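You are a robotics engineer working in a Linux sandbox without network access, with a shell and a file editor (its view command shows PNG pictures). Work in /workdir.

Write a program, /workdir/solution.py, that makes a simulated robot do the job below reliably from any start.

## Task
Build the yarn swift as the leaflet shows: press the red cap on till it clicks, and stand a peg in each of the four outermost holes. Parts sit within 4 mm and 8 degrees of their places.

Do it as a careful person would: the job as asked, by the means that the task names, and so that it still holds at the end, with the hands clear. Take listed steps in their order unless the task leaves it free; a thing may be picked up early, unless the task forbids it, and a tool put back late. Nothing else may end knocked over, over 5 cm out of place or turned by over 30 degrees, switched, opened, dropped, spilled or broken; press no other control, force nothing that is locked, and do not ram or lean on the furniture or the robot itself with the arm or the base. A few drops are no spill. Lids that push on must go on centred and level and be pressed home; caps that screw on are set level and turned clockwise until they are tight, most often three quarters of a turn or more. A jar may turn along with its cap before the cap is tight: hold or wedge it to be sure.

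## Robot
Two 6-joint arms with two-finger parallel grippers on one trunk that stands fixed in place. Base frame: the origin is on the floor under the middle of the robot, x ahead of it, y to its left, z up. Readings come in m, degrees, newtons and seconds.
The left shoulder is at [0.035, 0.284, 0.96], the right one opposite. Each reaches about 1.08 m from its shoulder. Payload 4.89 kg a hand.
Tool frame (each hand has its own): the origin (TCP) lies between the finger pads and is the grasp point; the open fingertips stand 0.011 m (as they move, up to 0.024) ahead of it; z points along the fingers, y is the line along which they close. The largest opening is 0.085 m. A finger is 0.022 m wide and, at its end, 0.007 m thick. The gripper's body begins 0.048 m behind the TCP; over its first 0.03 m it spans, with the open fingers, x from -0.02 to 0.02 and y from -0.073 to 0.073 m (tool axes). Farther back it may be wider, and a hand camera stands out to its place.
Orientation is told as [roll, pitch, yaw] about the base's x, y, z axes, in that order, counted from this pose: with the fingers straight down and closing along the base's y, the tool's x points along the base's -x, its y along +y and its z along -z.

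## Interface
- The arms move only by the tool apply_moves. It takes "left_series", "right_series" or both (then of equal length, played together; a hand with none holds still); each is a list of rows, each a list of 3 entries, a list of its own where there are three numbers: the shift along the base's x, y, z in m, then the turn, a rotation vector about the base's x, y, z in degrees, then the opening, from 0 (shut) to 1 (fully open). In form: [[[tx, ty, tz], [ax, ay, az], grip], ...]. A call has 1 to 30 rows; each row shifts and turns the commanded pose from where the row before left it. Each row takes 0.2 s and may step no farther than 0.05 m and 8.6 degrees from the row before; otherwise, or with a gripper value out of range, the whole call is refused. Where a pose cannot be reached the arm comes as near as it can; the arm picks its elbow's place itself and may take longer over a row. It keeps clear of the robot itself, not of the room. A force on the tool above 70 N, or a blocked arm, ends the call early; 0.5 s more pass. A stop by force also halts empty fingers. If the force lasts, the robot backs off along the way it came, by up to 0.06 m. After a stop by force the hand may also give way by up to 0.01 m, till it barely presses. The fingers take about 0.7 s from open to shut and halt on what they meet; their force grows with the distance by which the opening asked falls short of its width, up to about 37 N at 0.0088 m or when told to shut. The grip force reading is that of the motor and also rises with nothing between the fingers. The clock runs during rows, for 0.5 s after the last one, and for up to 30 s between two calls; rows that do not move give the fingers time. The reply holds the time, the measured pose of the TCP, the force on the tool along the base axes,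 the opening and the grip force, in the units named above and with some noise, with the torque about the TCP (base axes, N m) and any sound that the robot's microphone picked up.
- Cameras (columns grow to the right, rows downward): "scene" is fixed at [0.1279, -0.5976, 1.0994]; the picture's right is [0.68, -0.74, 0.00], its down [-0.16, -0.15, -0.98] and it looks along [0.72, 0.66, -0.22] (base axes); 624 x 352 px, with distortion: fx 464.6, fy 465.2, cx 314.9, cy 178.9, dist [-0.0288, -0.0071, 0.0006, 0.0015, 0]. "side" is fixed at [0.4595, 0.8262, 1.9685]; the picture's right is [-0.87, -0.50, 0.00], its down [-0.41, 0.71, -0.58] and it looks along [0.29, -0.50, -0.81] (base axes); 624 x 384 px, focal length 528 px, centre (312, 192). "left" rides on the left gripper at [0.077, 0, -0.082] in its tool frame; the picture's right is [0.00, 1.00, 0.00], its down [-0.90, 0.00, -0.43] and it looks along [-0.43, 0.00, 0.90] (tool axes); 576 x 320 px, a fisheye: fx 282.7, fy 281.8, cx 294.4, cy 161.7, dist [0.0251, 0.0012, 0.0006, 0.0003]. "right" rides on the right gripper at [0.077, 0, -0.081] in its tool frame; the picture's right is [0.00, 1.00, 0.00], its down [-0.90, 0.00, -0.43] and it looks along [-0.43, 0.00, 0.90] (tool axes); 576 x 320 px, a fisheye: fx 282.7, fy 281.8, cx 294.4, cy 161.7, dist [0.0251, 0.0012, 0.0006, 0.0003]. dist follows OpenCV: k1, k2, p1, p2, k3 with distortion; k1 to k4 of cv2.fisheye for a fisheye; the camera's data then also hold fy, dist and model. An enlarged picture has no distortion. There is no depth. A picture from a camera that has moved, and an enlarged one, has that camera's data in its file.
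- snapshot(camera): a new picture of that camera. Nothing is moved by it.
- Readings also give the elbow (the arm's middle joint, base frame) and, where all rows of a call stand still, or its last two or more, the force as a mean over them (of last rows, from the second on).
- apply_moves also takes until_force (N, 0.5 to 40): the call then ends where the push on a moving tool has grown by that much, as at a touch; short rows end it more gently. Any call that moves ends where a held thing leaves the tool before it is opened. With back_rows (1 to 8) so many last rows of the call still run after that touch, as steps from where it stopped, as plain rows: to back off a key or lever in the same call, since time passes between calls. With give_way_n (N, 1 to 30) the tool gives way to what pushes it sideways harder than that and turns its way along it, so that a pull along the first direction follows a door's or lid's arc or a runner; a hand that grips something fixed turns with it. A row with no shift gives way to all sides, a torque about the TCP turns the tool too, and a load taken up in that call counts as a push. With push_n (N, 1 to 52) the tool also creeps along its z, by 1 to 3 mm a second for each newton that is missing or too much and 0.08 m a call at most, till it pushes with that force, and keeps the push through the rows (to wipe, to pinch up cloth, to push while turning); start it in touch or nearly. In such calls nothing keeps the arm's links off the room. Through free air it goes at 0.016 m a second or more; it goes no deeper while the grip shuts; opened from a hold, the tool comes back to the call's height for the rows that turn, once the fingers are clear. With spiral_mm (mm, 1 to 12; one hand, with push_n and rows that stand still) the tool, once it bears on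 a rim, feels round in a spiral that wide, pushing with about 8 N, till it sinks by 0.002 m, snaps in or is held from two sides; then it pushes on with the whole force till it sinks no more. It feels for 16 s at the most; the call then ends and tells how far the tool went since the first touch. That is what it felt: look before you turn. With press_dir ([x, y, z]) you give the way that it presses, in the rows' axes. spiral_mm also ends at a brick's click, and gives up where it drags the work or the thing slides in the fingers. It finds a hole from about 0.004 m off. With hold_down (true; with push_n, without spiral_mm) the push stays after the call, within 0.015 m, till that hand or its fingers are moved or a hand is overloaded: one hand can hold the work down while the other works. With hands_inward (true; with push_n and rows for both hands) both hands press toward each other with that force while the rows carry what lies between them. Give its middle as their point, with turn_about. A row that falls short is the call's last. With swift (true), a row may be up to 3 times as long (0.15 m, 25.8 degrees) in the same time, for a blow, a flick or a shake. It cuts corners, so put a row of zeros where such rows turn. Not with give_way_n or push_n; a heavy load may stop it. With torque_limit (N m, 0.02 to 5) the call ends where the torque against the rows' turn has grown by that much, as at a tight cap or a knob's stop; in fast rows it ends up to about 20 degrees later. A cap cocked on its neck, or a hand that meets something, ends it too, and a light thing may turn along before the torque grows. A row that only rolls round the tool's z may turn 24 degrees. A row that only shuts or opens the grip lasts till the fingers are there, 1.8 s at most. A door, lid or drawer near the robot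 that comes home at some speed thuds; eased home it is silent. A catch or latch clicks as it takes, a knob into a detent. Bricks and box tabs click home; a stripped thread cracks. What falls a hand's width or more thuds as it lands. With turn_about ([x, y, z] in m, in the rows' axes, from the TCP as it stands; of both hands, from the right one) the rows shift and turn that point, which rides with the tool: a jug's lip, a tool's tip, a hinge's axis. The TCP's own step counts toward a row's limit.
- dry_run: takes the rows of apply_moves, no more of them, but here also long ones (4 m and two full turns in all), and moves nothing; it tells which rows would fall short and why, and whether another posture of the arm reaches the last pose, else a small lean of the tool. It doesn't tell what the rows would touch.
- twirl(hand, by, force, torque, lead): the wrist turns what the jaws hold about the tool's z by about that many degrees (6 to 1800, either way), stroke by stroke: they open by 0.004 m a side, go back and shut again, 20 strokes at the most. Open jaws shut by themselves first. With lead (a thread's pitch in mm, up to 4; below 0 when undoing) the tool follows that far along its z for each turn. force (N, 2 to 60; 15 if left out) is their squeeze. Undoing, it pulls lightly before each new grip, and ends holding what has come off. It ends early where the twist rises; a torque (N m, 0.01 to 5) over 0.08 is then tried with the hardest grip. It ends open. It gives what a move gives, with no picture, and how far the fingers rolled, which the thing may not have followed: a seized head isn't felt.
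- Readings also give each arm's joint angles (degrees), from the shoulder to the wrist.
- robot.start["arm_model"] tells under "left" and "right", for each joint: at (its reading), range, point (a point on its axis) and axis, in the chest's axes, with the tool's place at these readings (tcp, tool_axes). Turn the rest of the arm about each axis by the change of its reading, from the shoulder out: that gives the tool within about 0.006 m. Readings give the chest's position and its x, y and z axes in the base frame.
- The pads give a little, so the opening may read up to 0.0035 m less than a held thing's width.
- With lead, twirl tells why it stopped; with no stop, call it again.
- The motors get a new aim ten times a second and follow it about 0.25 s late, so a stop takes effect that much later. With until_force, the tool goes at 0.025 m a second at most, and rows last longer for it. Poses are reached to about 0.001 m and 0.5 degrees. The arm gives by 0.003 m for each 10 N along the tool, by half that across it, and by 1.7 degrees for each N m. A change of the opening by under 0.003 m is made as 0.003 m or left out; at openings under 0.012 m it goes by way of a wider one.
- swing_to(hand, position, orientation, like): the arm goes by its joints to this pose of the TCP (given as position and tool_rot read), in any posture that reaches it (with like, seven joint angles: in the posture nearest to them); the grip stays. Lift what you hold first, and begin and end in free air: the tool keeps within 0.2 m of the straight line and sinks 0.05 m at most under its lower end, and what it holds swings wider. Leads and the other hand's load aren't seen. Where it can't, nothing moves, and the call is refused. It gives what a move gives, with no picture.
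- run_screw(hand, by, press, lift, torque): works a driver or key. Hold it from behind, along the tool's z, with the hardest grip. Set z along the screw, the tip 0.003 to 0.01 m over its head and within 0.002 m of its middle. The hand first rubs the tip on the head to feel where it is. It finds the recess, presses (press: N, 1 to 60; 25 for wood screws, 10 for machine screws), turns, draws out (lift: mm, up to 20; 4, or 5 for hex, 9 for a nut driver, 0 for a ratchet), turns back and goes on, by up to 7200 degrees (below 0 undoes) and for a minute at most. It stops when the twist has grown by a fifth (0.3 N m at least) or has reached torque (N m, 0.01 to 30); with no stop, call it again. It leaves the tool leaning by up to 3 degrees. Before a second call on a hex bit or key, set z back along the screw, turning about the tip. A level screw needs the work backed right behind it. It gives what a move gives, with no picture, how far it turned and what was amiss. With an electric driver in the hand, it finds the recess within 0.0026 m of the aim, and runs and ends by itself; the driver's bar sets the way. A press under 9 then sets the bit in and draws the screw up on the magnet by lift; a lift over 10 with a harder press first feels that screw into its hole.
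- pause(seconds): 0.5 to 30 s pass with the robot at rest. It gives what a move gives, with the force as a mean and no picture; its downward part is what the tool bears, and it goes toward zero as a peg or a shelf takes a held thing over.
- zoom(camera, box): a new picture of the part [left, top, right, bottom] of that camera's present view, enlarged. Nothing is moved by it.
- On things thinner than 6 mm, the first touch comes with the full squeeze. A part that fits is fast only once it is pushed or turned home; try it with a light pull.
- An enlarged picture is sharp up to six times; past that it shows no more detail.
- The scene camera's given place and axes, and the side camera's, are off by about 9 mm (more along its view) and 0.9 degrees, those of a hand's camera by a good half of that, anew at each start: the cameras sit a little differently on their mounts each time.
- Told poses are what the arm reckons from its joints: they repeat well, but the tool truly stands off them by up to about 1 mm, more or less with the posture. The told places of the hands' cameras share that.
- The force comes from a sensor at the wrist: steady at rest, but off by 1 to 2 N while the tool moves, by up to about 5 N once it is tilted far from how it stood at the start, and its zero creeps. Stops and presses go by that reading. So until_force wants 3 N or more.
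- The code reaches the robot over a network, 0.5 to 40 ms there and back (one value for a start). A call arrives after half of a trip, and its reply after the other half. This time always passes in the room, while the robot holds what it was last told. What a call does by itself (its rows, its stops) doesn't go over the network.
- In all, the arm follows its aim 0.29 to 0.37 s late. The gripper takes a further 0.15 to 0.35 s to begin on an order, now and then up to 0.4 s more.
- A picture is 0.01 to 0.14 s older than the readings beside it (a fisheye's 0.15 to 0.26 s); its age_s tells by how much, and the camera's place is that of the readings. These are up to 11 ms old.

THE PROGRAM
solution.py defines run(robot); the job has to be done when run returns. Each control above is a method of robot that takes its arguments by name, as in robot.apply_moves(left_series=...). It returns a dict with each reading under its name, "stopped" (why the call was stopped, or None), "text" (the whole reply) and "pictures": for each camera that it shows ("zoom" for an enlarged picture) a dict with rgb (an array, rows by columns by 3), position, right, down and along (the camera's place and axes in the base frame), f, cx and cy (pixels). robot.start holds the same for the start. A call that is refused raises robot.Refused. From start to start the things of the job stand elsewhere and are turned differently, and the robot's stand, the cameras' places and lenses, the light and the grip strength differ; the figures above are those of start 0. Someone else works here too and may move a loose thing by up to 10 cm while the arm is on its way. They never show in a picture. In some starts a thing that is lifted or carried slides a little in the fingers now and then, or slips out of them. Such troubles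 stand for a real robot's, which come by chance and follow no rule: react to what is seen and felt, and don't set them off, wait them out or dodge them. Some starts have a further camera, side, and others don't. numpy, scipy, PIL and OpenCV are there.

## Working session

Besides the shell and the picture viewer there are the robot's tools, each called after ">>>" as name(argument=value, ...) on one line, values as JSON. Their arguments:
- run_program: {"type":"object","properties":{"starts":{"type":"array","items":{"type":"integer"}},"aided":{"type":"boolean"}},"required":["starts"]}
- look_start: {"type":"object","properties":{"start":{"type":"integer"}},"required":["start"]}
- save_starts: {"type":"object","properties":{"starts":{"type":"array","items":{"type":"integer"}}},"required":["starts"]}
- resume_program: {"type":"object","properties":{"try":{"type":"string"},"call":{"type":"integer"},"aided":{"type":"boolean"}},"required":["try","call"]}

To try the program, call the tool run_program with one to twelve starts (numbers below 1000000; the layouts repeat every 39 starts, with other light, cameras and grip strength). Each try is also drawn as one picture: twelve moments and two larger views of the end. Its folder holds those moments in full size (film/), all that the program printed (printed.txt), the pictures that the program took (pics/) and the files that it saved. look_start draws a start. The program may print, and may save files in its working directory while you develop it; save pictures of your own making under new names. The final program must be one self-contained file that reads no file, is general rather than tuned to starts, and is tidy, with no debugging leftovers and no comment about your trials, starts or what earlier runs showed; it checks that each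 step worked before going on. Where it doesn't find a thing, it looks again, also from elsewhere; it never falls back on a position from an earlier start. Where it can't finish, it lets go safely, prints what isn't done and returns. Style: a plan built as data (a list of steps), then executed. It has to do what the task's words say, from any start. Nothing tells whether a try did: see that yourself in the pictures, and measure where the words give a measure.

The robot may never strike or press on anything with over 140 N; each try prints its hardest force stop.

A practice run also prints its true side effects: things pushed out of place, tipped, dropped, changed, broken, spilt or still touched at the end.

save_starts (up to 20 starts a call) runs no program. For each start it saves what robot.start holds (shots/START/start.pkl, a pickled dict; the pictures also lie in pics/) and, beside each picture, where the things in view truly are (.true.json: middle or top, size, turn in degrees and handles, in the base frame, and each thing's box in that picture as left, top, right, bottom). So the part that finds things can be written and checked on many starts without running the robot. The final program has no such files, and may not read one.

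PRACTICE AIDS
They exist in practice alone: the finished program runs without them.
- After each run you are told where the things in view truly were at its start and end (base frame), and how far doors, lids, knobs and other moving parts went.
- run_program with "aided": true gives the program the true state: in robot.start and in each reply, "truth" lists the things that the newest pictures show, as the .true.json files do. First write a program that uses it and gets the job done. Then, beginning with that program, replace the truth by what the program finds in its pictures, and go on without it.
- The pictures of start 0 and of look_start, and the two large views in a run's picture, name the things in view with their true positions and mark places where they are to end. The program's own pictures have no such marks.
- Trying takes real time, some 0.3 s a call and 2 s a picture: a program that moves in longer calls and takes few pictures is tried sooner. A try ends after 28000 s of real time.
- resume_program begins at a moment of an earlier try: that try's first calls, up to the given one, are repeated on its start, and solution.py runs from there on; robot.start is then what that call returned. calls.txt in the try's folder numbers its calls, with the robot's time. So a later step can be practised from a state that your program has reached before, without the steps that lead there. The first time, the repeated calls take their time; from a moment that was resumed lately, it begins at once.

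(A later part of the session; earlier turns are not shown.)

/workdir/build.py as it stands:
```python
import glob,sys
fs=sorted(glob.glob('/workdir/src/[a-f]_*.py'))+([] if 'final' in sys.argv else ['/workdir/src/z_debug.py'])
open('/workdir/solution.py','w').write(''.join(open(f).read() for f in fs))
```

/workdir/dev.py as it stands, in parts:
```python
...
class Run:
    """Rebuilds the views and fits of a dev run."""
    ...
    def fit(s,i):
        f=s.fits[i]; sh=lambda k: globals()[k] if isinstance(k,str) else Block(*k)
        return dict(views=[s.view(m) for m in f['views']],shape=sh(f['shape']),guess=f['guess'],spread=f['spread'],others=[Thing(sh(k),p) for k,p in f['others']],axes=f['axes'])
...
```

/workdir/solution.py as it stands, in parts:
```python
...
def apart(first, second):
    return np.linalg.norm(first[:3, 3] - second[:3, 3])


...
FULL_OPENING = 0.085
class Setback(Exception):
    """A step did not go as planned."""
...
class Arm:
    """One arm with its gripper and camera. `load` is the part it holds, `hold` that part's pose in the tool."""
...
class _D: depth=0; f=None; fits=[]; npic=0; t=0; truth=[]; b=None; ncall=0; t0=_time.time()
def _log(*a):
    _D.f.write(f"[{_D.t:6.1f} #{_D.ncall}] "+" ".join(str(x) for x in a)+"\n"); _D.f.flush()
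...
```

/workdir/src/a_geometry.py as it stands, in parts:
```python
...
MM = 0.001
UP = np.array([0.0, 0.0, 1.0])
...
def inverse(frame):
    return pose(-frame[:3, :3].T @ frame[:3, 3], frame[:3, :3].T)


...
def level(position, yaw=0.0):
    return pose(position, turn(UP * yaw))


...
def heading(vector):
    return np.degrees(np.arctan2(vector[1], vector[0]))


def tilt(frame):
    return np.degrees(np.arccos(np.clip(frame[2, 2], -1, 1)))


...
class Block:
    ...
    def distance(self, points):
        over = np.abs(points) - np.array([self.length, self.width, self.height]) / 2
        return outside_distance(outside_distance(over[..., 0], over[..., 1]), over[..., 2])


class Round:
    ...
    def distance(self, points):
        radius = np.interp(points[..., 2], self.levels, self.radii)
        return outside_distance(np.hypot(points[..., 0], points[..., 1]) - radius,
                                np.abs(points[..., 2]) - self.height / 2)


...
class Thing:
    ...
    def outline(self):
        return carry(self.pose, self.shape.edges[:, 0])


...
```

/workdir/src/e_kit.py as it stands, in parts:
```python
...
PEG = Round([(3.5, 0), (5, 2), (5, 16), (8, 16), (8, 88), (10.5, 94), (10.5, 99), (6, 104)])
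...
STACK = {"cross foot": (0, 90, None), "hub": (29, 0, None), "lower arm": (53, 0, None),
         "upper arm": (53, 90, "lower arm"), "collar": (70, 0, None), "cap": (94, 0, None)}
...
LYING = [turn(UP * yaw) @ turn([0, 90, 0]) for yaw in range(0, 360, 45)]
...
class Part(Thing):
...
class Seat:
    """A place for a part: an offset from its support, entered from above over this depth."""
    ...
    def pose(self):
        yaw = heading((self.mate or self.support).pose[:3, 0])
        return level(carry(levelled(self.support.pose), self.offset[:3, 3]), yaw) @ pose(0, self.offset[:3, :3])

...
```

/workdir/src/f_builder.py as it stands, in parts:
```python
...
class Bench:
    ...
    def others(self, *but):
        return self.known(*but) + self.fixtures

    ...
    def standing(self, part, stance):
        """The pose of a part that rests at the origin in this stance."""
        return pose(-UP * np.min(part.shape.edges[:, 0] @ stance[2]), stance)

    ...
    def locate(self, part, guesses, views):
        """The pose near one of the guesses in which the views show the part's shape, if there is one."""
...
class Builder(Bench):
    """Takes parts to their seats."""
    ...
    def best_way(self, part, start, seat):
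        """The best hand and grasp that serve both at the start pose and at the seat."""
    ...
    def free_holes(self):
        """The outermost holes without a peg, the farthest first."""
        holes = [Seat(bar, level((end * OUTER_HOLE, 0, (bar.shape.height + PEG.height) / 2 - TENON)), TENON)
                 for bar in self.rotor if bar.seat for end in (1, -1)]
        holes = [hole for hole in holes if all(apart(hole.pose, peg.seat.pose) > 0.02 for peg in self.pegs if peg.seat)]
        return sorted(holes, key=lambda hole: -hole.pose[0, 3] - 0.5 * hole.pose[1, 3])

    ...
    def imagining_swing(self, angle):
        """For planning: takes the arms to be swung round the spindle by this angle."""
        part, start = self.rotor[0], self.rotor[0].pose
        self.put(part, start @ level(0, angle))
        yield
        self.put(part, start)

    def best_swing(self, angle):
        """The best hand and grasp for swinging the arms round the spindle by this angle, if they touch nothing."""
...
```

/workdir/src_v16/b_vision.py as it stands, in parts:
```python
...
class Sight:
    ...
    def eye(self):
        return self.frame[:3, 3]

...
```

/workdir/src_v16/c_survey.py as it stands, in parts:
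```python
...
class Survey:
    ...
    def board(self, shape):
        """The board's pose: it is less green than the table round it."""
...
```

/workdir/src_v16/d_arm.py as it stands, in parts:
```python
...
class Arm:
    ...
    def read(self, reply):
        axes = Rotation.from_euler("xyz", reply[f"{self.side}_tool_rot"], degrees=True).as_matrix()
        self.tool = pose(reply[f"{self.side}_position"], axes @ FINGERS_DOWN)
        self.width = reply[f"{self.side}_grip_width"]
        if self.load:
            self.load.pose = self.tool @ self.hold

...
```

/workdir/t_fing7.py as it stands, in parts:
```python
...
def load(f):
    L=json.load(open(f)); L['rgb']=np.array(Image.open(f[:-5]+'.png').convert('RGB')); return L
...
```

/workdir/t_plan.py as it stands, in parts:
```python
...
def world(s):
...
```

```bash
cd /workdir && cat > t_loc2.py <<'E'
exec(open('dev.py').read())
# re-run locate on logged two-view groups: args run shape
d='runs/'+sys.argv[1]; r=Run(d); L=open(d+'/debug.txt').read(); G={}
class R: start=pickle.load(open('shots/0/start.pkl','rb'))
b=Builder(R); b.height=.749; b.board.pose=level((.86,0,.745))
for i,f in enumerate(r.fits):
    if len(f['views'])==2 and f['spread'][0] in (7,9) and f['shape'] in sys.argv[2:]: G.setdefault((f['shape'],f['views'][0]['lens']['n']),[]).append(i)
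for (sh,n),I in G.items():
    a=r.fit(I[0]); part=[p for p in b.parts.values() if p.shape is a['shape']][0]; b.others=lambda *x:a['others']
    P=b.locate(part,[r.fits[i]['guess'] for i in I],a['views']); i=max(I,key=lambda i:r.fits[i]['support'])
    m=re.search(rf'fit{i} .* err \[([^\]]*)\] yaw \S+ tilt (\d+)',L); e=np.array(m[1].split(),float)
    print(I,e,'->',None if P is None else (e+(P-r.fits[i]['pose'])[:3,3]*1e3,round(tilt(P))))
E
python3 t_loc2.py 017_start47 PEG
```

```text
[5] [ 0.61  0.31 -0.96] -> (array([ 0.61,  0.31, -0.96]), 0)
[6] [ 0.84  0.23 -1.16] -> (array([ 0.84,  0.23, -1.16]), 0)
[7, 8] [-3.97 -4.02 28.78] -> None
[9] [ 0.87  0.42 -1.06] -> (array([ 0.87,  0.42, -1.06]), 0)
[10] [-11.9  -10.83  40.86] -> None
[11] [ 1.11  0.03 -1.54] -> (array([ 1.11,  0.03, -1.54]), 0)
[106, 107] [100.25 105.35   8.88] -> None
[108, 109] [ 3.84 -1.1  -6.24] -> (array([ 0.64,  0.03, -0.13]), 88)
[134, 135] [-121.9   -92.14   32.26] -> None
[136, 137] [ 4.05 -1.29 -6.64] -> (array([ 0.55, -0.11, -0.24]), 88)
[138, 139] [-115.78 -114.94    6.91] -> None
[140, 141] [ 2.93 -1.07 -5.45] -> (array([0.16, 0.06, 0.2 ]), 88)
[142, 143] [-120.43 -113.15   12.79] -> None
[144, 145] [ 0.97  0.19 -1.12] -> (array([ 0.97,  0.19, -1.12]), 88)
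[146, 147] [-115.52 -117.31    8.81] -> None
[148, 149] [ 3.06 -0.62 -4.94] -> (array([0.41, 0.2 , 0.08]), 88)
[150, 151] [-121.41 -112.61   17.73] -> None
[152, 153] [ 3.42 -1.04 -6.12] -> (array([ 0.42, -0.  , -0.14]), 88)
[154, 155] [-116.94 -115.25   -4.36] -> None
[156, 157] [ 4.26 -1.06 -6.89] -> (array([ 0.58,  0.19, -0.24]), 88)
[158, 159] [-118.39 -114.89   -7.92] -> None
[160, 161] [ 0.82  0.02 -1.11] -> (array([ 0.82,  0.02, -1.11]), 88)
```

```bash
cd /workdir && cat > t_lie.py <<'E'
exec(open('t_plan.py').read().split("if __name__")[0])
import io,contextlib
Builder.transfer=fake
seed,N=int(sys.argv[1]),int(sys.argv[2]); rng=np.random.default_rng(seed); res=Counter()
G={}
_g=Part.grips
def grips(s):
    if s.shape not in G: G[s.shape]=_g(s)
    return G[s.shape]
Part.grips=grips
def can(b,part): return b.best_way(part,part.pose,Seat(Thing(None,np.eye(4)),part.pose)).arm
for n in range(N):
    s=rng.integers(20); b=world(s); k=rng.integers(4)
    for name,(h,yaw,mate) in STACK.items():
        p=b.parts[name]; p.seat=Seat(b.foot,level(UP*h*MM,yaw),0,b.parts.get(mate)); p.pose=p.seat.pose
    order=rng.permutation(4)
    for j in order[:k]: p=b.pegs[j]; p.seat=b.free_holes()[0]; p.pose=p.seat.pose
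    part=b.pegs[order[k]]; a,e=part.pose[:2,3],b.free_holes()[0].pose[:2,3]
    gap=lambda P:min(o.distance(Thing(PEG,P).outline()).min() for o in b.others(part))
    while True:
        xy=a+(e-a)*rng.uniform(0,.7)+rng.normal(size=2)*.035
        P=level((*xy,.7475),rng.uniform(-180,180))@b.standing(part,LYING[0])
        if gap(P)>0: break
    d=P[:3,1]*.001
    for _ in range(int(rng.exponential(40))):
        if gap(pose(d)@P)<0: break
        P=pose(d)@P
    part.pose=P; t=time.time(); r='X'
    if can(b,part): r='0'
    else:
        for an in (30,-30,45,-45):
            with b.imagining_swing(an): ok=can(b,part)
            if ok and b.best_swing(an).arm: r='r'; break
            if ok: r='noswing'
    res[r]+=1
    if r not in '0r':
        L=inverse(b.foot.pose)@P; near=min(b.others(part),key=lambda o:o.distance(Thing(PEG,P).outline()).min())
        print(s,k,r,'xy',(P-b.foot.pose)[:2,3]*1e3,'in foot',L[:2,3]*1e3,'axis',round(heading(L[:3,2])),'gap',round(gap(P)*1e3,1),getattr(near,'name','rack'),f'{time.time()-t:.0f}s',flush=True)
print(res)
E
(timeout 570 python3 t_lie.py 1 60 > tmp/l1.txt 2>&1 &); timeout 560 python3 t_lie.py 2 60 > tmp/l2.txt 2>&1; sleep 8; cat tmp/l1.txt tmp/l2.txt
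```

```text
9 2 X xy [  17.59 -210.2 ] in foot [ 161.07 -136.2 ] axis 145 gap 1.7 rack 13s
7 3 X xy [  16.76 -222.91] in foot [ 169.48 -145.77] axis 140 gap 0.9 rack 11s
7 3 X xy [ -44.92 -255.13] in foot [ 148.64 -212.17] axis -35 gap 0.1 rack 10s
5 0 X xy [109.93  15.36] in foot [66.88 88.6 ] axis 35 gap 0.4 cross foot 3s
Counter({'0': 55, 'X': 4, 'r': 1})
11 2 X xy [-50.04 -99.05] in foot [  34.65 -105.42] axis 79 gap 0.6 cross foot 9s
2 2 X xy [-88.61  40.99] in foot [-91.64 -33.68] axis 0 gap 1.0 spindle foot 13s
1 1 X xy [  20.48 -359.11] in foot [ 268.41 -239.45] axis 125 gap 0.5 rack 9s
Counter({'0': 56, 'X': 3, 'r': 1})
```

```bash
cd /workdir && cat > hack_drop.py <<'E'

# ---- DEV: forced drops
_rng=np.random.default_rng(0); _todo=[]; _follow=Arm.follow
def _f2(s,tools,**o):
    if not _D.__dict__.get('seeded'):
        _D.seeded=1; global _rng
        _rng=np.random.default_rng(int(s.lens['rgb'].sum())+SEED)
        _todo.extend([str(_rng.choice(NAMES)),'peg']); _D.skip=_rng.integers(4); _log('WILL DROP',_todo,_D.skip)
    key=s.load and (s.load.name if s.load.shape is not PEG else 'peg')
    if key in _todo and not o and apart(tools[0],tools[-1])>.08 and np.linalg.norm((tools[0]-tools[-1])[:2,3])>.05:
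        if key=='peg' and _D.skip: _D.skip-=1
        else:
            _todo.remove(key); n=max(1,int(_rng.uniform(0,.8)*len(tools))); p=s.load
            if n>1: _follow(s,tools[:n-1])
            s.load=None; s.grip=(p.span+.006)/FULL_OPENING; _follow(s,tools[n-1:n+1]); _log('DROPPED',p.name,s.tool[:3,3]*1e3)
            s.grip=0; s.load=p; _follow(s,[s.aim]); raise Setback('forced drop')
    return _follow(s,tools,**o)
Arm.follow=_f2
E
python3 build.py; echo "SEED=1; NAMES=['cap','cap','collar','collar','hub','cross foot','upper arm']" >> solution.py; cat hack_drop.py >> solution.py
```

```text
(no output)
```

>>> run_program(starts=[78,79,80,81,82,83,84,85,87,88,89,90], aided=true)

```text
start 78: the program ran to its end; ended at 940 s after 579 calls; force stops 0; side effects: none; picture: runs/018_start78/film.png
truly, at the start (base frame, m): cross foot middle [0.875, 0.335, 0.763], turned 0.0 degrees; swift hub middle [0.932, -0.288, 0.764], turned 162.0 degrees; brass collar middle [0.711, -0.158, 0.757], turned -136.0 degrees; swift arm middle [0.9, 0.413, 0.768], turned 0.0 degrees; swift arm middle [0.9, 0.477, 0.768], turned 0.0 degrees; yarn peg middle [0.875, -0.13, 0.803], turned -90.0 degrees; yarn peg middle [0.875, -0.18, 0.803], turned -90.0 degrees; yarn peg middle [0.875, -0.23, 0.803], turned -90.0 degrees; yarn peg middle [0.875, -0.28, 0.803], turned -90.0 degrees; spindle cap middle [0.909, -0.067, 0.76], turned 50.0 degrees; spindle foot middle [0.885, 0.095, 0.802], turned -45.0 degrees; yarn swift project board middle [0.89, 0.095, 0.753], turned -90.0 degrees
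truly, at the end (base frame, m): cross foot middle [0.878, 0.258, 0.771], turned 10.0 degrees; swift hub middle [0.932, -0.288, 0.764], turned 162.0 degrees; brass collar middle [0.711, -0.158, 0.757], turned -136.0 degrees; swift arm middle [0.9, 0.413, 0.768], turned 0.0 degrees; swift arm middle [0.9, 0.477, 0.768], turned 0.0 degrees; yarn peg middle [0.875, -0.13, 0.803], turned -90.0 degrees; yarn peg middle [0.875, -0.18, 0.803], turned -90.0 degrees; yarn peg middle [0.875, -0.23, 0.803], turned -90.0 degrees; yarn peg middle [0.875, -0.28, 0.803], turned -90.0 degrees; spindle cap middle [0.909, -0.067, 0.76], turned 50.0 degrees
slot the cross foot into the spindle foot: the cross foot left the fingers
slot the cross foot into the spindle foot: the cross foot is not to be found
slot the cross foot into the spindle foot: the cross foot is not to be found
slot the cross foot into the spindle foot: the cross foot is not to be found
slot the cross foot into the spindle foot: the cross foot is not to be found
slot the cross foot into the spindle foot: the cross foot is not to be found
slot the cross foot into the spindle foot: the cross foot is not to be found
slot the cross foot into the spindle foot: the cross foot is not to be found
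Not done: slot the cross foot into the spindle foot; slide the hub on; lay the first arm on, notch up; slot the second arm into it; slide the collar on; set the cap on; press the cap till it clicks; bring the arms near the feet; stand peg 1; stand peg 2; stand peg 3; stand peg 4; leave the arms over the feet; look over the finished swift; take the hands away

start 79: the program ran to its end; ended at 1076 s after 511 calls; force stops 0; side effects: none; picture: runs/018_start79/film.png
truly, at the start (base frame, m): cross foot middle [0.772, 0.224, 0.763], turned 166.0 degrees; swift hub middle [0.635, -0.164, 0.761], turned -131.0 degrees; brass collar middle [0.765, -0.166, 0.757], turned -74.0 degrees; swift arm middle [0.85, 0.363, 0.768], turned 0.0 degrees; swift arm middle [0.85, 0.427, 0.768], turned 0.0 degrees; yarn peg middle [0.825, -0.18, 0.803], turned -90.0 degrees; yarn peg middle [0.825, -0.23, 0.803], turned -90.0 degrees; yarn peg middle [0.825, -0.28, 0.803], turned -90.0 degrees; yarn peg middle [0.825, -0.33, 0.803], turned -90.0 degrees; spindle cap middle [0.874, -0.342, 0.76], turned -138.0 degrees; spindle foot middle [0.835, 0.045, 0.802], turned -45.0 degrees; yarn swift project board middle [0.84, 0.045, 0.753], turned -90.0 degrees
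truly, at the end (base frame, m): cross foot middle [0.836, 0.045, 0.763], turned -135.0 degrees; swift hub middle [0.836, 0.045, 0.792], turned -150.0 degrees; brass collar middle [0.836, 0.045, 0.833], turned -99.0 degrees; swift arm middle [0.836, 0.045, 0.816], turned -45.0 degrees; swift arm middle [0.836, 0.045, 0.816], turned 45.0 degrees; yarn peg middle [0.825, -0.18, 0.803], turned -90.0 degrees; yarn peg middle [0.825, -0.23, 0.803], turned -90.0 degrees; yarn peg middle [0.825, -0.28, 0.803], turned -90.0 degrees; yarn peg middle [0.825, -0.33, 0.803], turned -90.0 degrees; spindle cap middle [0.857, -0.203, 0.764], turned -75.0 degrees
slide the collar on: the collar left the fingers
set the cap on: the cap left the fingers
set the cap on: the cap is not to be found
set the cap on: the cap is not to be found
set the cap on: the cap is not to be found
set the cap on: the cap is not to be found
set the cap on: the cap is not to be found
set the cap on: the cap is not to be found
set the cap on: the cap is not to be found
Not done: set the cap on; press the cap till it clicks; stand peg 1; stand peg 2; stand peg 3; stand peg 4; look over the finished swift; take the hands away

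start 80: the program ran to its end; ended at 980 s after 458 calls; force stops 0; side effects: none; picture: runs/018_start80/film.png
truly, at the start (base frame, m): cross foot middle [0.83, 0.298, 0.763], turned 27.0 degrees; swift hub middle [0.66, -0.005, 0.764], turned 170.0 degrees; brass collar middle [0.917, -0.103, 0.757], turned -5.0 degrees; swift arm middle [0.85, 0.413, 0.768], turned 0.0 degrees; swift arm middle [0.85, 0.477, 0.768], turned 0.0 degrees; yarn peg middle [0.825, -0.13, 0.803], turned -90.0 degrees; yarn peg middle [0.825, -0.18, 0.803], turned -90.0 degrees; yarn peg middle [0.825, -0.23, 0.803], turned -90.0 degrees; yarn peg middle [0.825, -0.28, 0.803], turned -90.0 degrees; spindle cap middle [0.784, -0.405, 0.753], turned 137.0 degrees; spindle foot middle [0.835, 0.095, 0.802], turned -45.0 degrees; yarn swift project board middle [0.84, 0.095, 0.753], turned -90.0 degrees
truly, at the end (base frame, m): cross foot middle [0.834, 0.095, 0.763], turned 45.0 degrees; swift hub middle [0.834, 0.095, 0.792], turned -175.0 degrees; brass collar middle [0.834, 0.095, 0.833], turned 57.0 degrees; swift arm middle [0.834, 0.095, 0.816], turned -45.0 degrees; swift arm middle [0.834, 0.095, 0.816], turned 46.0 degrees; yarn peg middle [0.939, 0.202, 0.861], turned -57.0 degrees; yarn peg middle [0.94, -0.01, 0.861], turned -71.0 degrees; yarn peg middle [0.729, -0.012, 0.861], turned -116.0 degrees; yarn peg middle [0.728, 0.201, 0.861], turned -71.0 degrees; spindle cap middle [0.834, 0.095, 0.853], turned 62.0 degrees
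slot the cross foot into the spindle foot: the cross foot left the fingers
set the cap on: the cap left the fingers
set the cap on: the cap left the fingers
stand peg 4: the peg 1 left the fingers
The yarn swift is built.

start 81: the program ran to its end; ended at 848 s after 373 calls; force stops 0; side effects: none; picture: runs/018_start81/film.png
truly, at the start (base frame, m): cross foot middle [0.905, 0.28, 0.763], turned -170.0 degrees; swift hub middle [0.874, -0.392, 0.764], turned -169.0 degrees; brass collar middle [0.938, -0.196, 0.757], turned 176.0 degrees; swift arm middle [0.9, 0.363, 0.768], turned 0.0 degrees; swift arm middle [0.9, 0.427, 0.768], turned 0.0 degrees; yarn peg middle [0.875, -0.18, 0.803], turned -90.0 degrees; yarn peg middle [0.875, -0.23, 0.803], turned -90.0 degrees; yarn peg middle [0.875, -0.28, 0.803], turned -90.0 degrees; yarn peg middle [0.875, -0.33, 0.803], turned -90.0 degrees; spindle cap middle [0.739, -0.376, 0.76], turned -108.0 degrees
truly, at the end (base frame, m): cross foot middle [0.884, 0.046, 0.763], turned -135.0 degrees; swift hub middle [0.884, 0.046, 0.792], turned 161.0 degrees; brass collar middle [0.884, 0.046, 0.833], turned -155.0 degrees; swift arm middle [0.884, 0.046, 0.816], turned -45.0 degrees; swift arm middle [0.884, 0.046, 0.816], turned 45.0 degrees; yarn peg middle [0.99, 0.152, 0.861], turned -56.0 degrees; yarn peg middle [0.779, 0.153, 0.861], turned -61.0 degrees; yarn peg middle [0.777, -0.059, 0.861], turned -154.0 degrees; yarn peg middle [0.989, -0.061, 0.861], turned -88.0 degrees; spindle cap middle [0.884, 0.046, 0.853], turned -92.0 degrees
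slot the second arm into it: the upper arm left the fingers
stand peg 3: the peg 1 left the fingers
The yarn swift is built.

start 82: the program ran to its end; ended at 1165 s after 537 calls; force stops 0; side effects: none; picture: runs/018_start82/film.png
truly, at the start (base frame, m): cross foot middle [0.875, 0.285, 0.763], turned 0.0 degrees; swift hub middle [0.824, -0.288, 0.764], turned -7.0 degrees; brass collar middle [0.717, 0.026, 0.757], turned -111.0 degrees; swift arm middle [0.9, 0.363, 0.768], turned 0.0 degrees; swift arm middle [0.9, 0.427, 0.768], turned 0.0 degrees; yarn peg middle [0.875, -0.18, 0.803], turned -90.0 degrees; yarn peg middle [0.875, -0.23, 0.803], turned -90.0 degrees; yarn peg middle [0.875, -0.28, 0.803], turned -90.0 degrees; yarn peg middle [0.875, -0.33, 0.803], turned -90.0 degrees; spindle cap middle [0.997, -0.095, 0.76], turned -156.0 degrees
truly, at the end (base frame, m): cross foot middle [0.885, 0.045, 0.763], turned 45.0 degrees; swift hub middle [0.886, 0.045, 0.792], turned 22.0 degrees; brass collar middle [0.885, 0.046, 0.833], turned -140.0 degrees; swift arm middle [0.885, 0.046, 0.816], turned -42.0 degrees; swift arm middle [0.885, 0.046, 0.816], turned 49.0 degrees; yarn peg middle [1.003, 0.111, 0.758], turned -43.0 degrees; yarn peg middle [0.984, 0.158, 0.861], turned -56.0 degrees; yarn peg middle [0.997, -0.054, 0.861], turned -59.0 degrees; yarn peg middle [0.773, 0.145, 0.861], turned -57.0 degrees; spindle cap middle [0.885, 0.045, 0.853], turned 173.0 degrees
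slot the second arm into it: the upper arm left the fingers
stand peg 1: the peg 1 left the fingers
stand peg 4: there is no way to grip the peg 1
stand peg 4: there is no way to grip the peg 1
stand peg 4: there is no way to grip the peg 1
stand peg 4: there is no way to grip the peg 1
stand peg 4: there is no way to grip the peg 1
stand peg 4: there is no way to grip the peg 1
stand peg 4: there is no way to grip the peg 1
stand peg 4: there is no way to grip the peg 1
Not done: stand peg 4; look over the finished swift; take the hands away

start 83: the program ran to its end; ended at 808 s after 364 calls; force stops 0; side effects: none; picture: runs/018_start83/film.png
truly, at the start (base frame, m): cross foot middle [0.778, 0.228, 0.763], turned 0.0 degrees; swift hub middle [0.661, -0.098, 0.764], turned -148.0 degrees; brass collar middle [0.906, -0.323, 0.757], turned 123.0 degrees; swift arm middle [0.85, 0.363, 0.768], turned 0.0 degrees; swift arm middle [0.85, 0.427, 0.768], turned 0.0 degrees; yarn peg middle [0.825, -0.18, 0.803], turned -90.0 degrees; yarn peg middle [0.825, -0.23, 0.803], turned -90.0 degrees; yarn peg middle [0.825, -0.28, 0.803], turned -90.0 degrees; yarn peg middle [0.825, -0.33, 0.803], turned -90.0 degrees; spindle cap middle [0.773, -0.257, 0.76], turned 38.0 degrees; spindle foot middle [0.835, 0.045, 0.802], turned -45.0 degrees
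truly, at the end (base frame, m): cross foot middle [0.835, 0.045, 0.763], turned 45.0 degrees; swift hub middle [0.836, 0.045, 0.792], turned -133.0 degrees; brass collar middle [0.835, 0.045, 0.833], turned 137.0 degrees; swift arm middle [0.836, 0.045, 0.816], turned -45.0 degrees; swift arm middle [0.836, 0.045, 0.816], turned 45.0 degrees; yarn peg middle [0.729, -0.061, 0.861], turned -34.0 degrees; yarn peg middle [0.942, 0.151, 0.861], turned -60.0 degrees; yarn peg middle [0.943, -0.061, 0.861], turned -62.0 degrees; yarn peg middle [0.729, 0.15, 0.861], turned -60.0 degrees; spindle cap middle [0.835, 0.045, 0.853], turned 68.0 degrees
set the cap on: the cap left the fingers
set the cap on: the cap is not where it was
stand peg 1: the peg 3 left the fingers
The yarn swift is built.

start 84: the program ran to its end; ended at 1376 s after 687 calls; force stops 0; side effects: none; picture: runs/018_start84/film.png
truly, at the start (base frame, m): cross foot middle [0.737, 0.23, 0.762], turned -17.0 degrees; swift hub middle [0.898, -0.135, 0.764], turned 59.0 degrees; brass collar middle [0.764, -0.34, 0.757], turned 123.0 degrees; swift arm middle [0.85, 0.363, 0.768], turned 0.0 degrees; swift arm middle [0.85, 0.427, 0.768], turned 0.0 degrees; yarn peg middle [0.825, -0.18, 0.803], turned -90.0 degrees; yarn peg middle [0.825, -0.23, 0.803], turned -90.0 degrees; yarn peg middle [0.825, -0.28, 0.803], turned -90.0 degrees; yarn peg middle [0.825, -0.33, 0.803], turned -90.0 degrees; spindle cap middle [0.652, -0.299, 0.76], turned 93.0 degrees; spindle foot middle [0.835, 0.045, 0.802], turned -45.0 degrees; yarn swift project board middle [0.84, 0.045, 0.753], turned -90.0 degrees
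truly, at the end (base frame, m): cross foot middle [0.835, 0.045, 0.763], turned 45.0 degrees; swift hub middle [0.836, 0.045, 0.792], turned 73.0 degrees; brass collar middle [0.836, 0.045, 0.833], turned 172.0 degrees; swift arm middle [0.836, 0.045, 0.816], turned -45.0 degrees; swift arm middle [0.836, 0.045, 0.816], turned 46.0 degrees; yarn peg middle [0.939, 0.154, 0.861], turned -71.0 degrees; yarn peg middle [0.825, -0.23, 0.803], turned -90.0 degrees; yarn peg middle [0.825, -0.277, 0.804], turned -90.0 degrees; yarn peg middle [0.828, -0.302, 0.818], turned -115.0 degrees; spindle cap middle [0.836, 0.045, 0.853], turned 127.0 degrees
slot the second arm into it: the upper arm left the fingers
stand peg 2: the peg 4 left the fingers
stand peg 2: the peg 4 is not to be found
stand peg 2: the peg 4 is not to be found
stand peg 2: the peg 4 is not to be found
stand peg 2: the peg 4 is not to be found
stand peg 2: the peg 4 is not to be found
stand peg 2: the peg 4 is not to be found
stand peg 2: the peg 4 is not to be found
Not done: stand peg 2; stand peg 3; stand peg 4; look over the finished swift; take the hands away

start 85: the program ran to its end; ended at 766 s after 349 calls; force stops 0; side effects: none; picture: runs/018_start85/film.png
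truly, at the start (base frame, m): cross foot middle [0.718, 0.276, 0.762], turned -169.0 degrees; swift hub middle [0.656, -0.227, 0.764], turned -47.0 degrees; brass collar middle [0.674, -0.392, 0.757], turned 0.0 degrees; swift arm middle [0.85, 0.363, 0.768], turned 0.0 degrees; swift arm middle [0.85, 0.427, 0.768], turned 0.0 degrees; yarn peg middle [0.825, -0.18, 0.803], turned -90.0 degrees; yarn peg middle [0.825, -0.23, 0.803], turned -90.0 degrees; yarn peg middle [0.825, -0.28, 0.803], turned -90.0 degrees; yarn peg middle [0.825, -0.33, 0.803], turned -90.0 degrees; spindle cap middle [0.908, -0.136, 0.76], turned -143.0 degrees; spindle foot middle [0.835, 0.045, 0.802], turned -45.0 degrees; yarn swift project board middle [0.84, 0.045, 0.753], turned -90.0 degrees
truly, at the end (base frame, m): cross foot middle [0.836, 0.045, 0.763], turned -135.0 degrees; swift hub middle [0.835, 0.045, 0.792], turned -17.0 degrees; brass collar middle [0.836, 0.045, 0.833], turned 60.0 degrees; swift arm middle [0.836, 0.045, 0.816], turned -45.0 degrees; swift arm middle [0.835, 0.045, 0.816], turned 45.0 degrees; yarn peg middle [0.941, 0.151, 0.861], turned -73.0 degrees; yarn peg middle [0.73, -0.061, 0.861], turned 145.0 degrees; yarn peg middle [0.73, 0.15, 0.861], turned -72.0 degrees; yarn peg middle [0.942, -0.062, 0.861], turned -88.0 degrees; spindle cap middle [0.835, 0.045, 0.853], turned -127.0 degrees
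slot the second arm into it: the upper arm left the fingers
stand peg 4: the peg 1 left the fingers
The yarn swift is built.

start 87: the program ran to its end; ended at 842 s after 389 calls; force stops 0; side effects: none; picture: runs/018_start87/film.png
truly, at the start (base frame, m): cross foot middle [0.796, 0.211, 0.763], turned -169.0 degrees; swift hub middle [0.685, -0.309, 0.764], turned -112.0 degrees; brass collar middle [0.639, -0.185, 0.753], turned 48.0 degrees; swift arm middle [0.85, 0.363, 0.768], turned 0.0 degrees; swift arm middle [0.85, 0.427, 0.768], turned 0.0 degrees; yarn peg middle [0.825, -0.18, 0.803], turned -90.0 degrees; yarn peg middle [0.825, -0.23, 0.803], turned -90.0 degrees; yarn peg middle [0.825, -0.28, 0.803], turned -90.0 degrees; yarn peg middle [0.825, -0.33, 0.803], turned -90.0 degrees; spindle cap middle [0.899, -0.188, 0.76], turned -22.0 degrees
truly, at the end (base frame, m): cross foot middle [0.834, 0.046, 0.763], turned -135.0 degrees; swift hub middle [0.835, 0.046, 0.792], turned -82.0 degrees; brass collar middle [0.834, 0.045, 0.833], turned 3.0 degrees; swift arm middle [0.835, 0.046, 0.816], turned -45.0 degrees; swift arm middle [0.835, 0.046, 0.816], turned 45.0 degrees; yarn peg middle [0.941, 0.151, 0.861], turned -73.0 degrees; yarn peg middle [0.728, -0.06, 0.861], turned -75.0 degrees; yarn peg middle [0.729, 0.153, 0.861], turned -49.0 degrees; yarn peg middle [0.941, -0.061, 0.861], turned -87.0 degrees; spindle cap middle [0.834, 0.046, 0.853], turned 41.0 degrees
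lay the first arm on, notch up: the lower arm left the fingers
slide the collar on: the collar left the fingers
stand peg 3: the peg 2 left the fingers
The yarn swift is built.

start 88: the program ran to its end; ended at 830 s after 369 calls; force stops 0; side effects: none; picture: runs/018_start88/film.png
truly, at the start (base frame, m): cross foot middle [0.871, 0.233, 0.763], turned 162.0 degrees; swift hub middle [0.766, -0.136, 0.764], turned 61.0 degrees; brass collar middle [0.686, -0.082, 0.757], turned -178.0 degrees; swift arm middle [0.85, 0.363, 0.768], turned 0.0 degrees; swift arm middle [0.85, 0.427, 0.768], turned 0.0 degrees; yarn peg middle [0.825, -0.18, 0.803], turned -90.0 degrees; yarn peg middle [0.825, -0.23, 0.803], turned -90.0 degrees; yarn peg middle [0.825, -0.28, 0.803], turned -90.0 degrees; yarn peg middle [0.825, -0.33, 0.803], turned -90.0 degrees; spindle cap middle [0.929, -0.264, 0.76], turned -123.0 degrees
truly, at the end (base frame, m): cross foot middle [0.834, 0.045, 0.763], turned -135.0 degrees; swift hub middle [0.835, 0.046, 0.792], turned 78.0 degrees; brass collar middle [0.835, 0.045, 0.833], turned -91.0 degrees; swift arm middle [0.835, 0.046, 0.816], turned -41.0 degrees; swift arm middle [0.835, 0.045, 0.816], turned 47.0 degrees; yarn peg middle [0.734, -0.065, 0.861], turned -44.0 degrees; yarn peg middle [0.937, 0.156, 0.861], turned -55.0 degrees; yarn peg middle [0.947, -0.054, 0.861], turned -75.0 degrees; yarn peg middle [0.723, 0.145, 0.861], turned -57.0 degrees; spindle cap middle [0.835, 0.046, 0.853], turned -57.0 degrees
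slide the collar on: the collar left the fingers
stand peg 1: the peg 2 left the fingers
The yarn swift is built.

start 89: the program ran to its end; ended at 822 s after 365 calls; force stops 0; side effects: none; picture: runs/018_start89/film.png
truly, at the start (base frame, m): cross foot middle [0.906, 0.249, 0.763], turned -1.0 degrees; swift hub middle [0.884, -0.355, 0.764], turned -65.0 degrees; brass collar middle [0.923, -0.263, 0.757], turned -128.0 degrees; swift arm middle [0.85, 0.363, 0.768], turned 0.0 degrees; swift arm middle [0.85, 0.427, 0.768], turned 0.0 degrees; yarn peg middle [0.825, -0.18, 0.803], turned -90.0 degrees; yarn peg middle [0.825, -0.23, 0.803], turned -90.0 degrees; yarn peg middle [0.825, -0.28, 0.803], turned -90.0 degrees; yarn peg middle [0.825, -0.33, 0.803], turned -90.0 degrees; spindle cap middle [0.909, -0.204, 0.76], turned 125.0 degrees
truly, at the end (base frame, m): cross foot middle [0.835, 0.045, 0.763], turned 45.0 degrees; swift hub middle [0.834, 0.045, 0.792], turned -20.0 degrees; brass collar middle [0.835, 0.045, 0.833], turned -143.0 degrees; swift arm middle [0.835, 0.045, 0.816], turned -45.0 degrees; swift arm middle [0.835, 0.045, 0.816], turned 44.0 degrees; yarn peg middle [0.942, 0.15, 0.861], turned -79.0 degrees; yarn peg middle [0.73, 0.152, 0.861], turned -60.0 degrees; yarn peg middle [0.941, -0.061, 0.861], turned -89.0 degrees; yarn peg middle [0.728, -0.06, 0.861], turned -163.0 degrees; spindle cap middle [0.835, 0.045, 0.853], turned 153.0 degrees
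set the cap on: the cap left the fingers
stand peg 2: the peg 4 left the fingers
The yarn swift is built.

start 90: the program ran to its end; ended at 810 s after 369 calls; force stops 0; side effects: none; picture: runs/018_start90/film.png
truly, at the start (base frame, m): cross foot middle [0.825, 0.185, 0.763], turned 0.0 degrees; swift hub middle [0.887, -0.425, 0.764], turned -51.0 degrees; brass collar middle [0.912, -0.318, 0.757], turned -81.0 degrees; swift arm middle [0.85, 0.263, 0.768], turned 0.0 degrees; swift arm middle [0.85, 0.327, 0.768], turned 0.0 degrees; yarn peg middle [0.825, -0.28, 0.803], turned -90.0 degrees; yarn peg middle [0.825, -0.33, 0.803], turned -90.0 degrees; yarn peg middle [0.825, -0.38, 0.803], turned -90.0 degrees; yarn peg middle [0.825, -0.43, 0.803], turned -90.0 degrees; spindle cap middle [0.75, -0.206, 0.76], turned 34.0 degrees; spindle foot middle [0.835, -0.055, 0.802], turned -45.0 degrees; yarn swift project board middle [0.84, -0.055, 0.753], turned -90.0 degrees
truly, at the end (base frame, m): cross foot middle [0.834, -0.055, 0.763], turned 45.0 degrees; swift hub middle [0.835, -0.055, 0.792], turned -6.0 degrees; brass collar middle [0.834, -0.055, 0.833], turned -65.0 degrees; swift arm middle [0.835, -0.055, 0.816], turned -46.0 degrees; swift arm middle [0.834, -0.054, 0.816], turned 44.0 degrees; yarn peg middle [0.942, 0.05, 0.861], turned -49.0 degrees; yarn peg middle [0.939, -0.162, 0.861], turned -63.0 degrees; yarn peg middle [0.727, -0.159, 0.861], turned 154.0 degrees; yarn peg middle [0.73, 0.053, 0.861], turned -49.0 degrees; spindle cap middle [0.834, -0.055, 0.853], turned 45.0 degrees
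set the cap on: the cap left the fingers
stand peg 3: the peg 3 left the fingers
The yarn swift is built.
```

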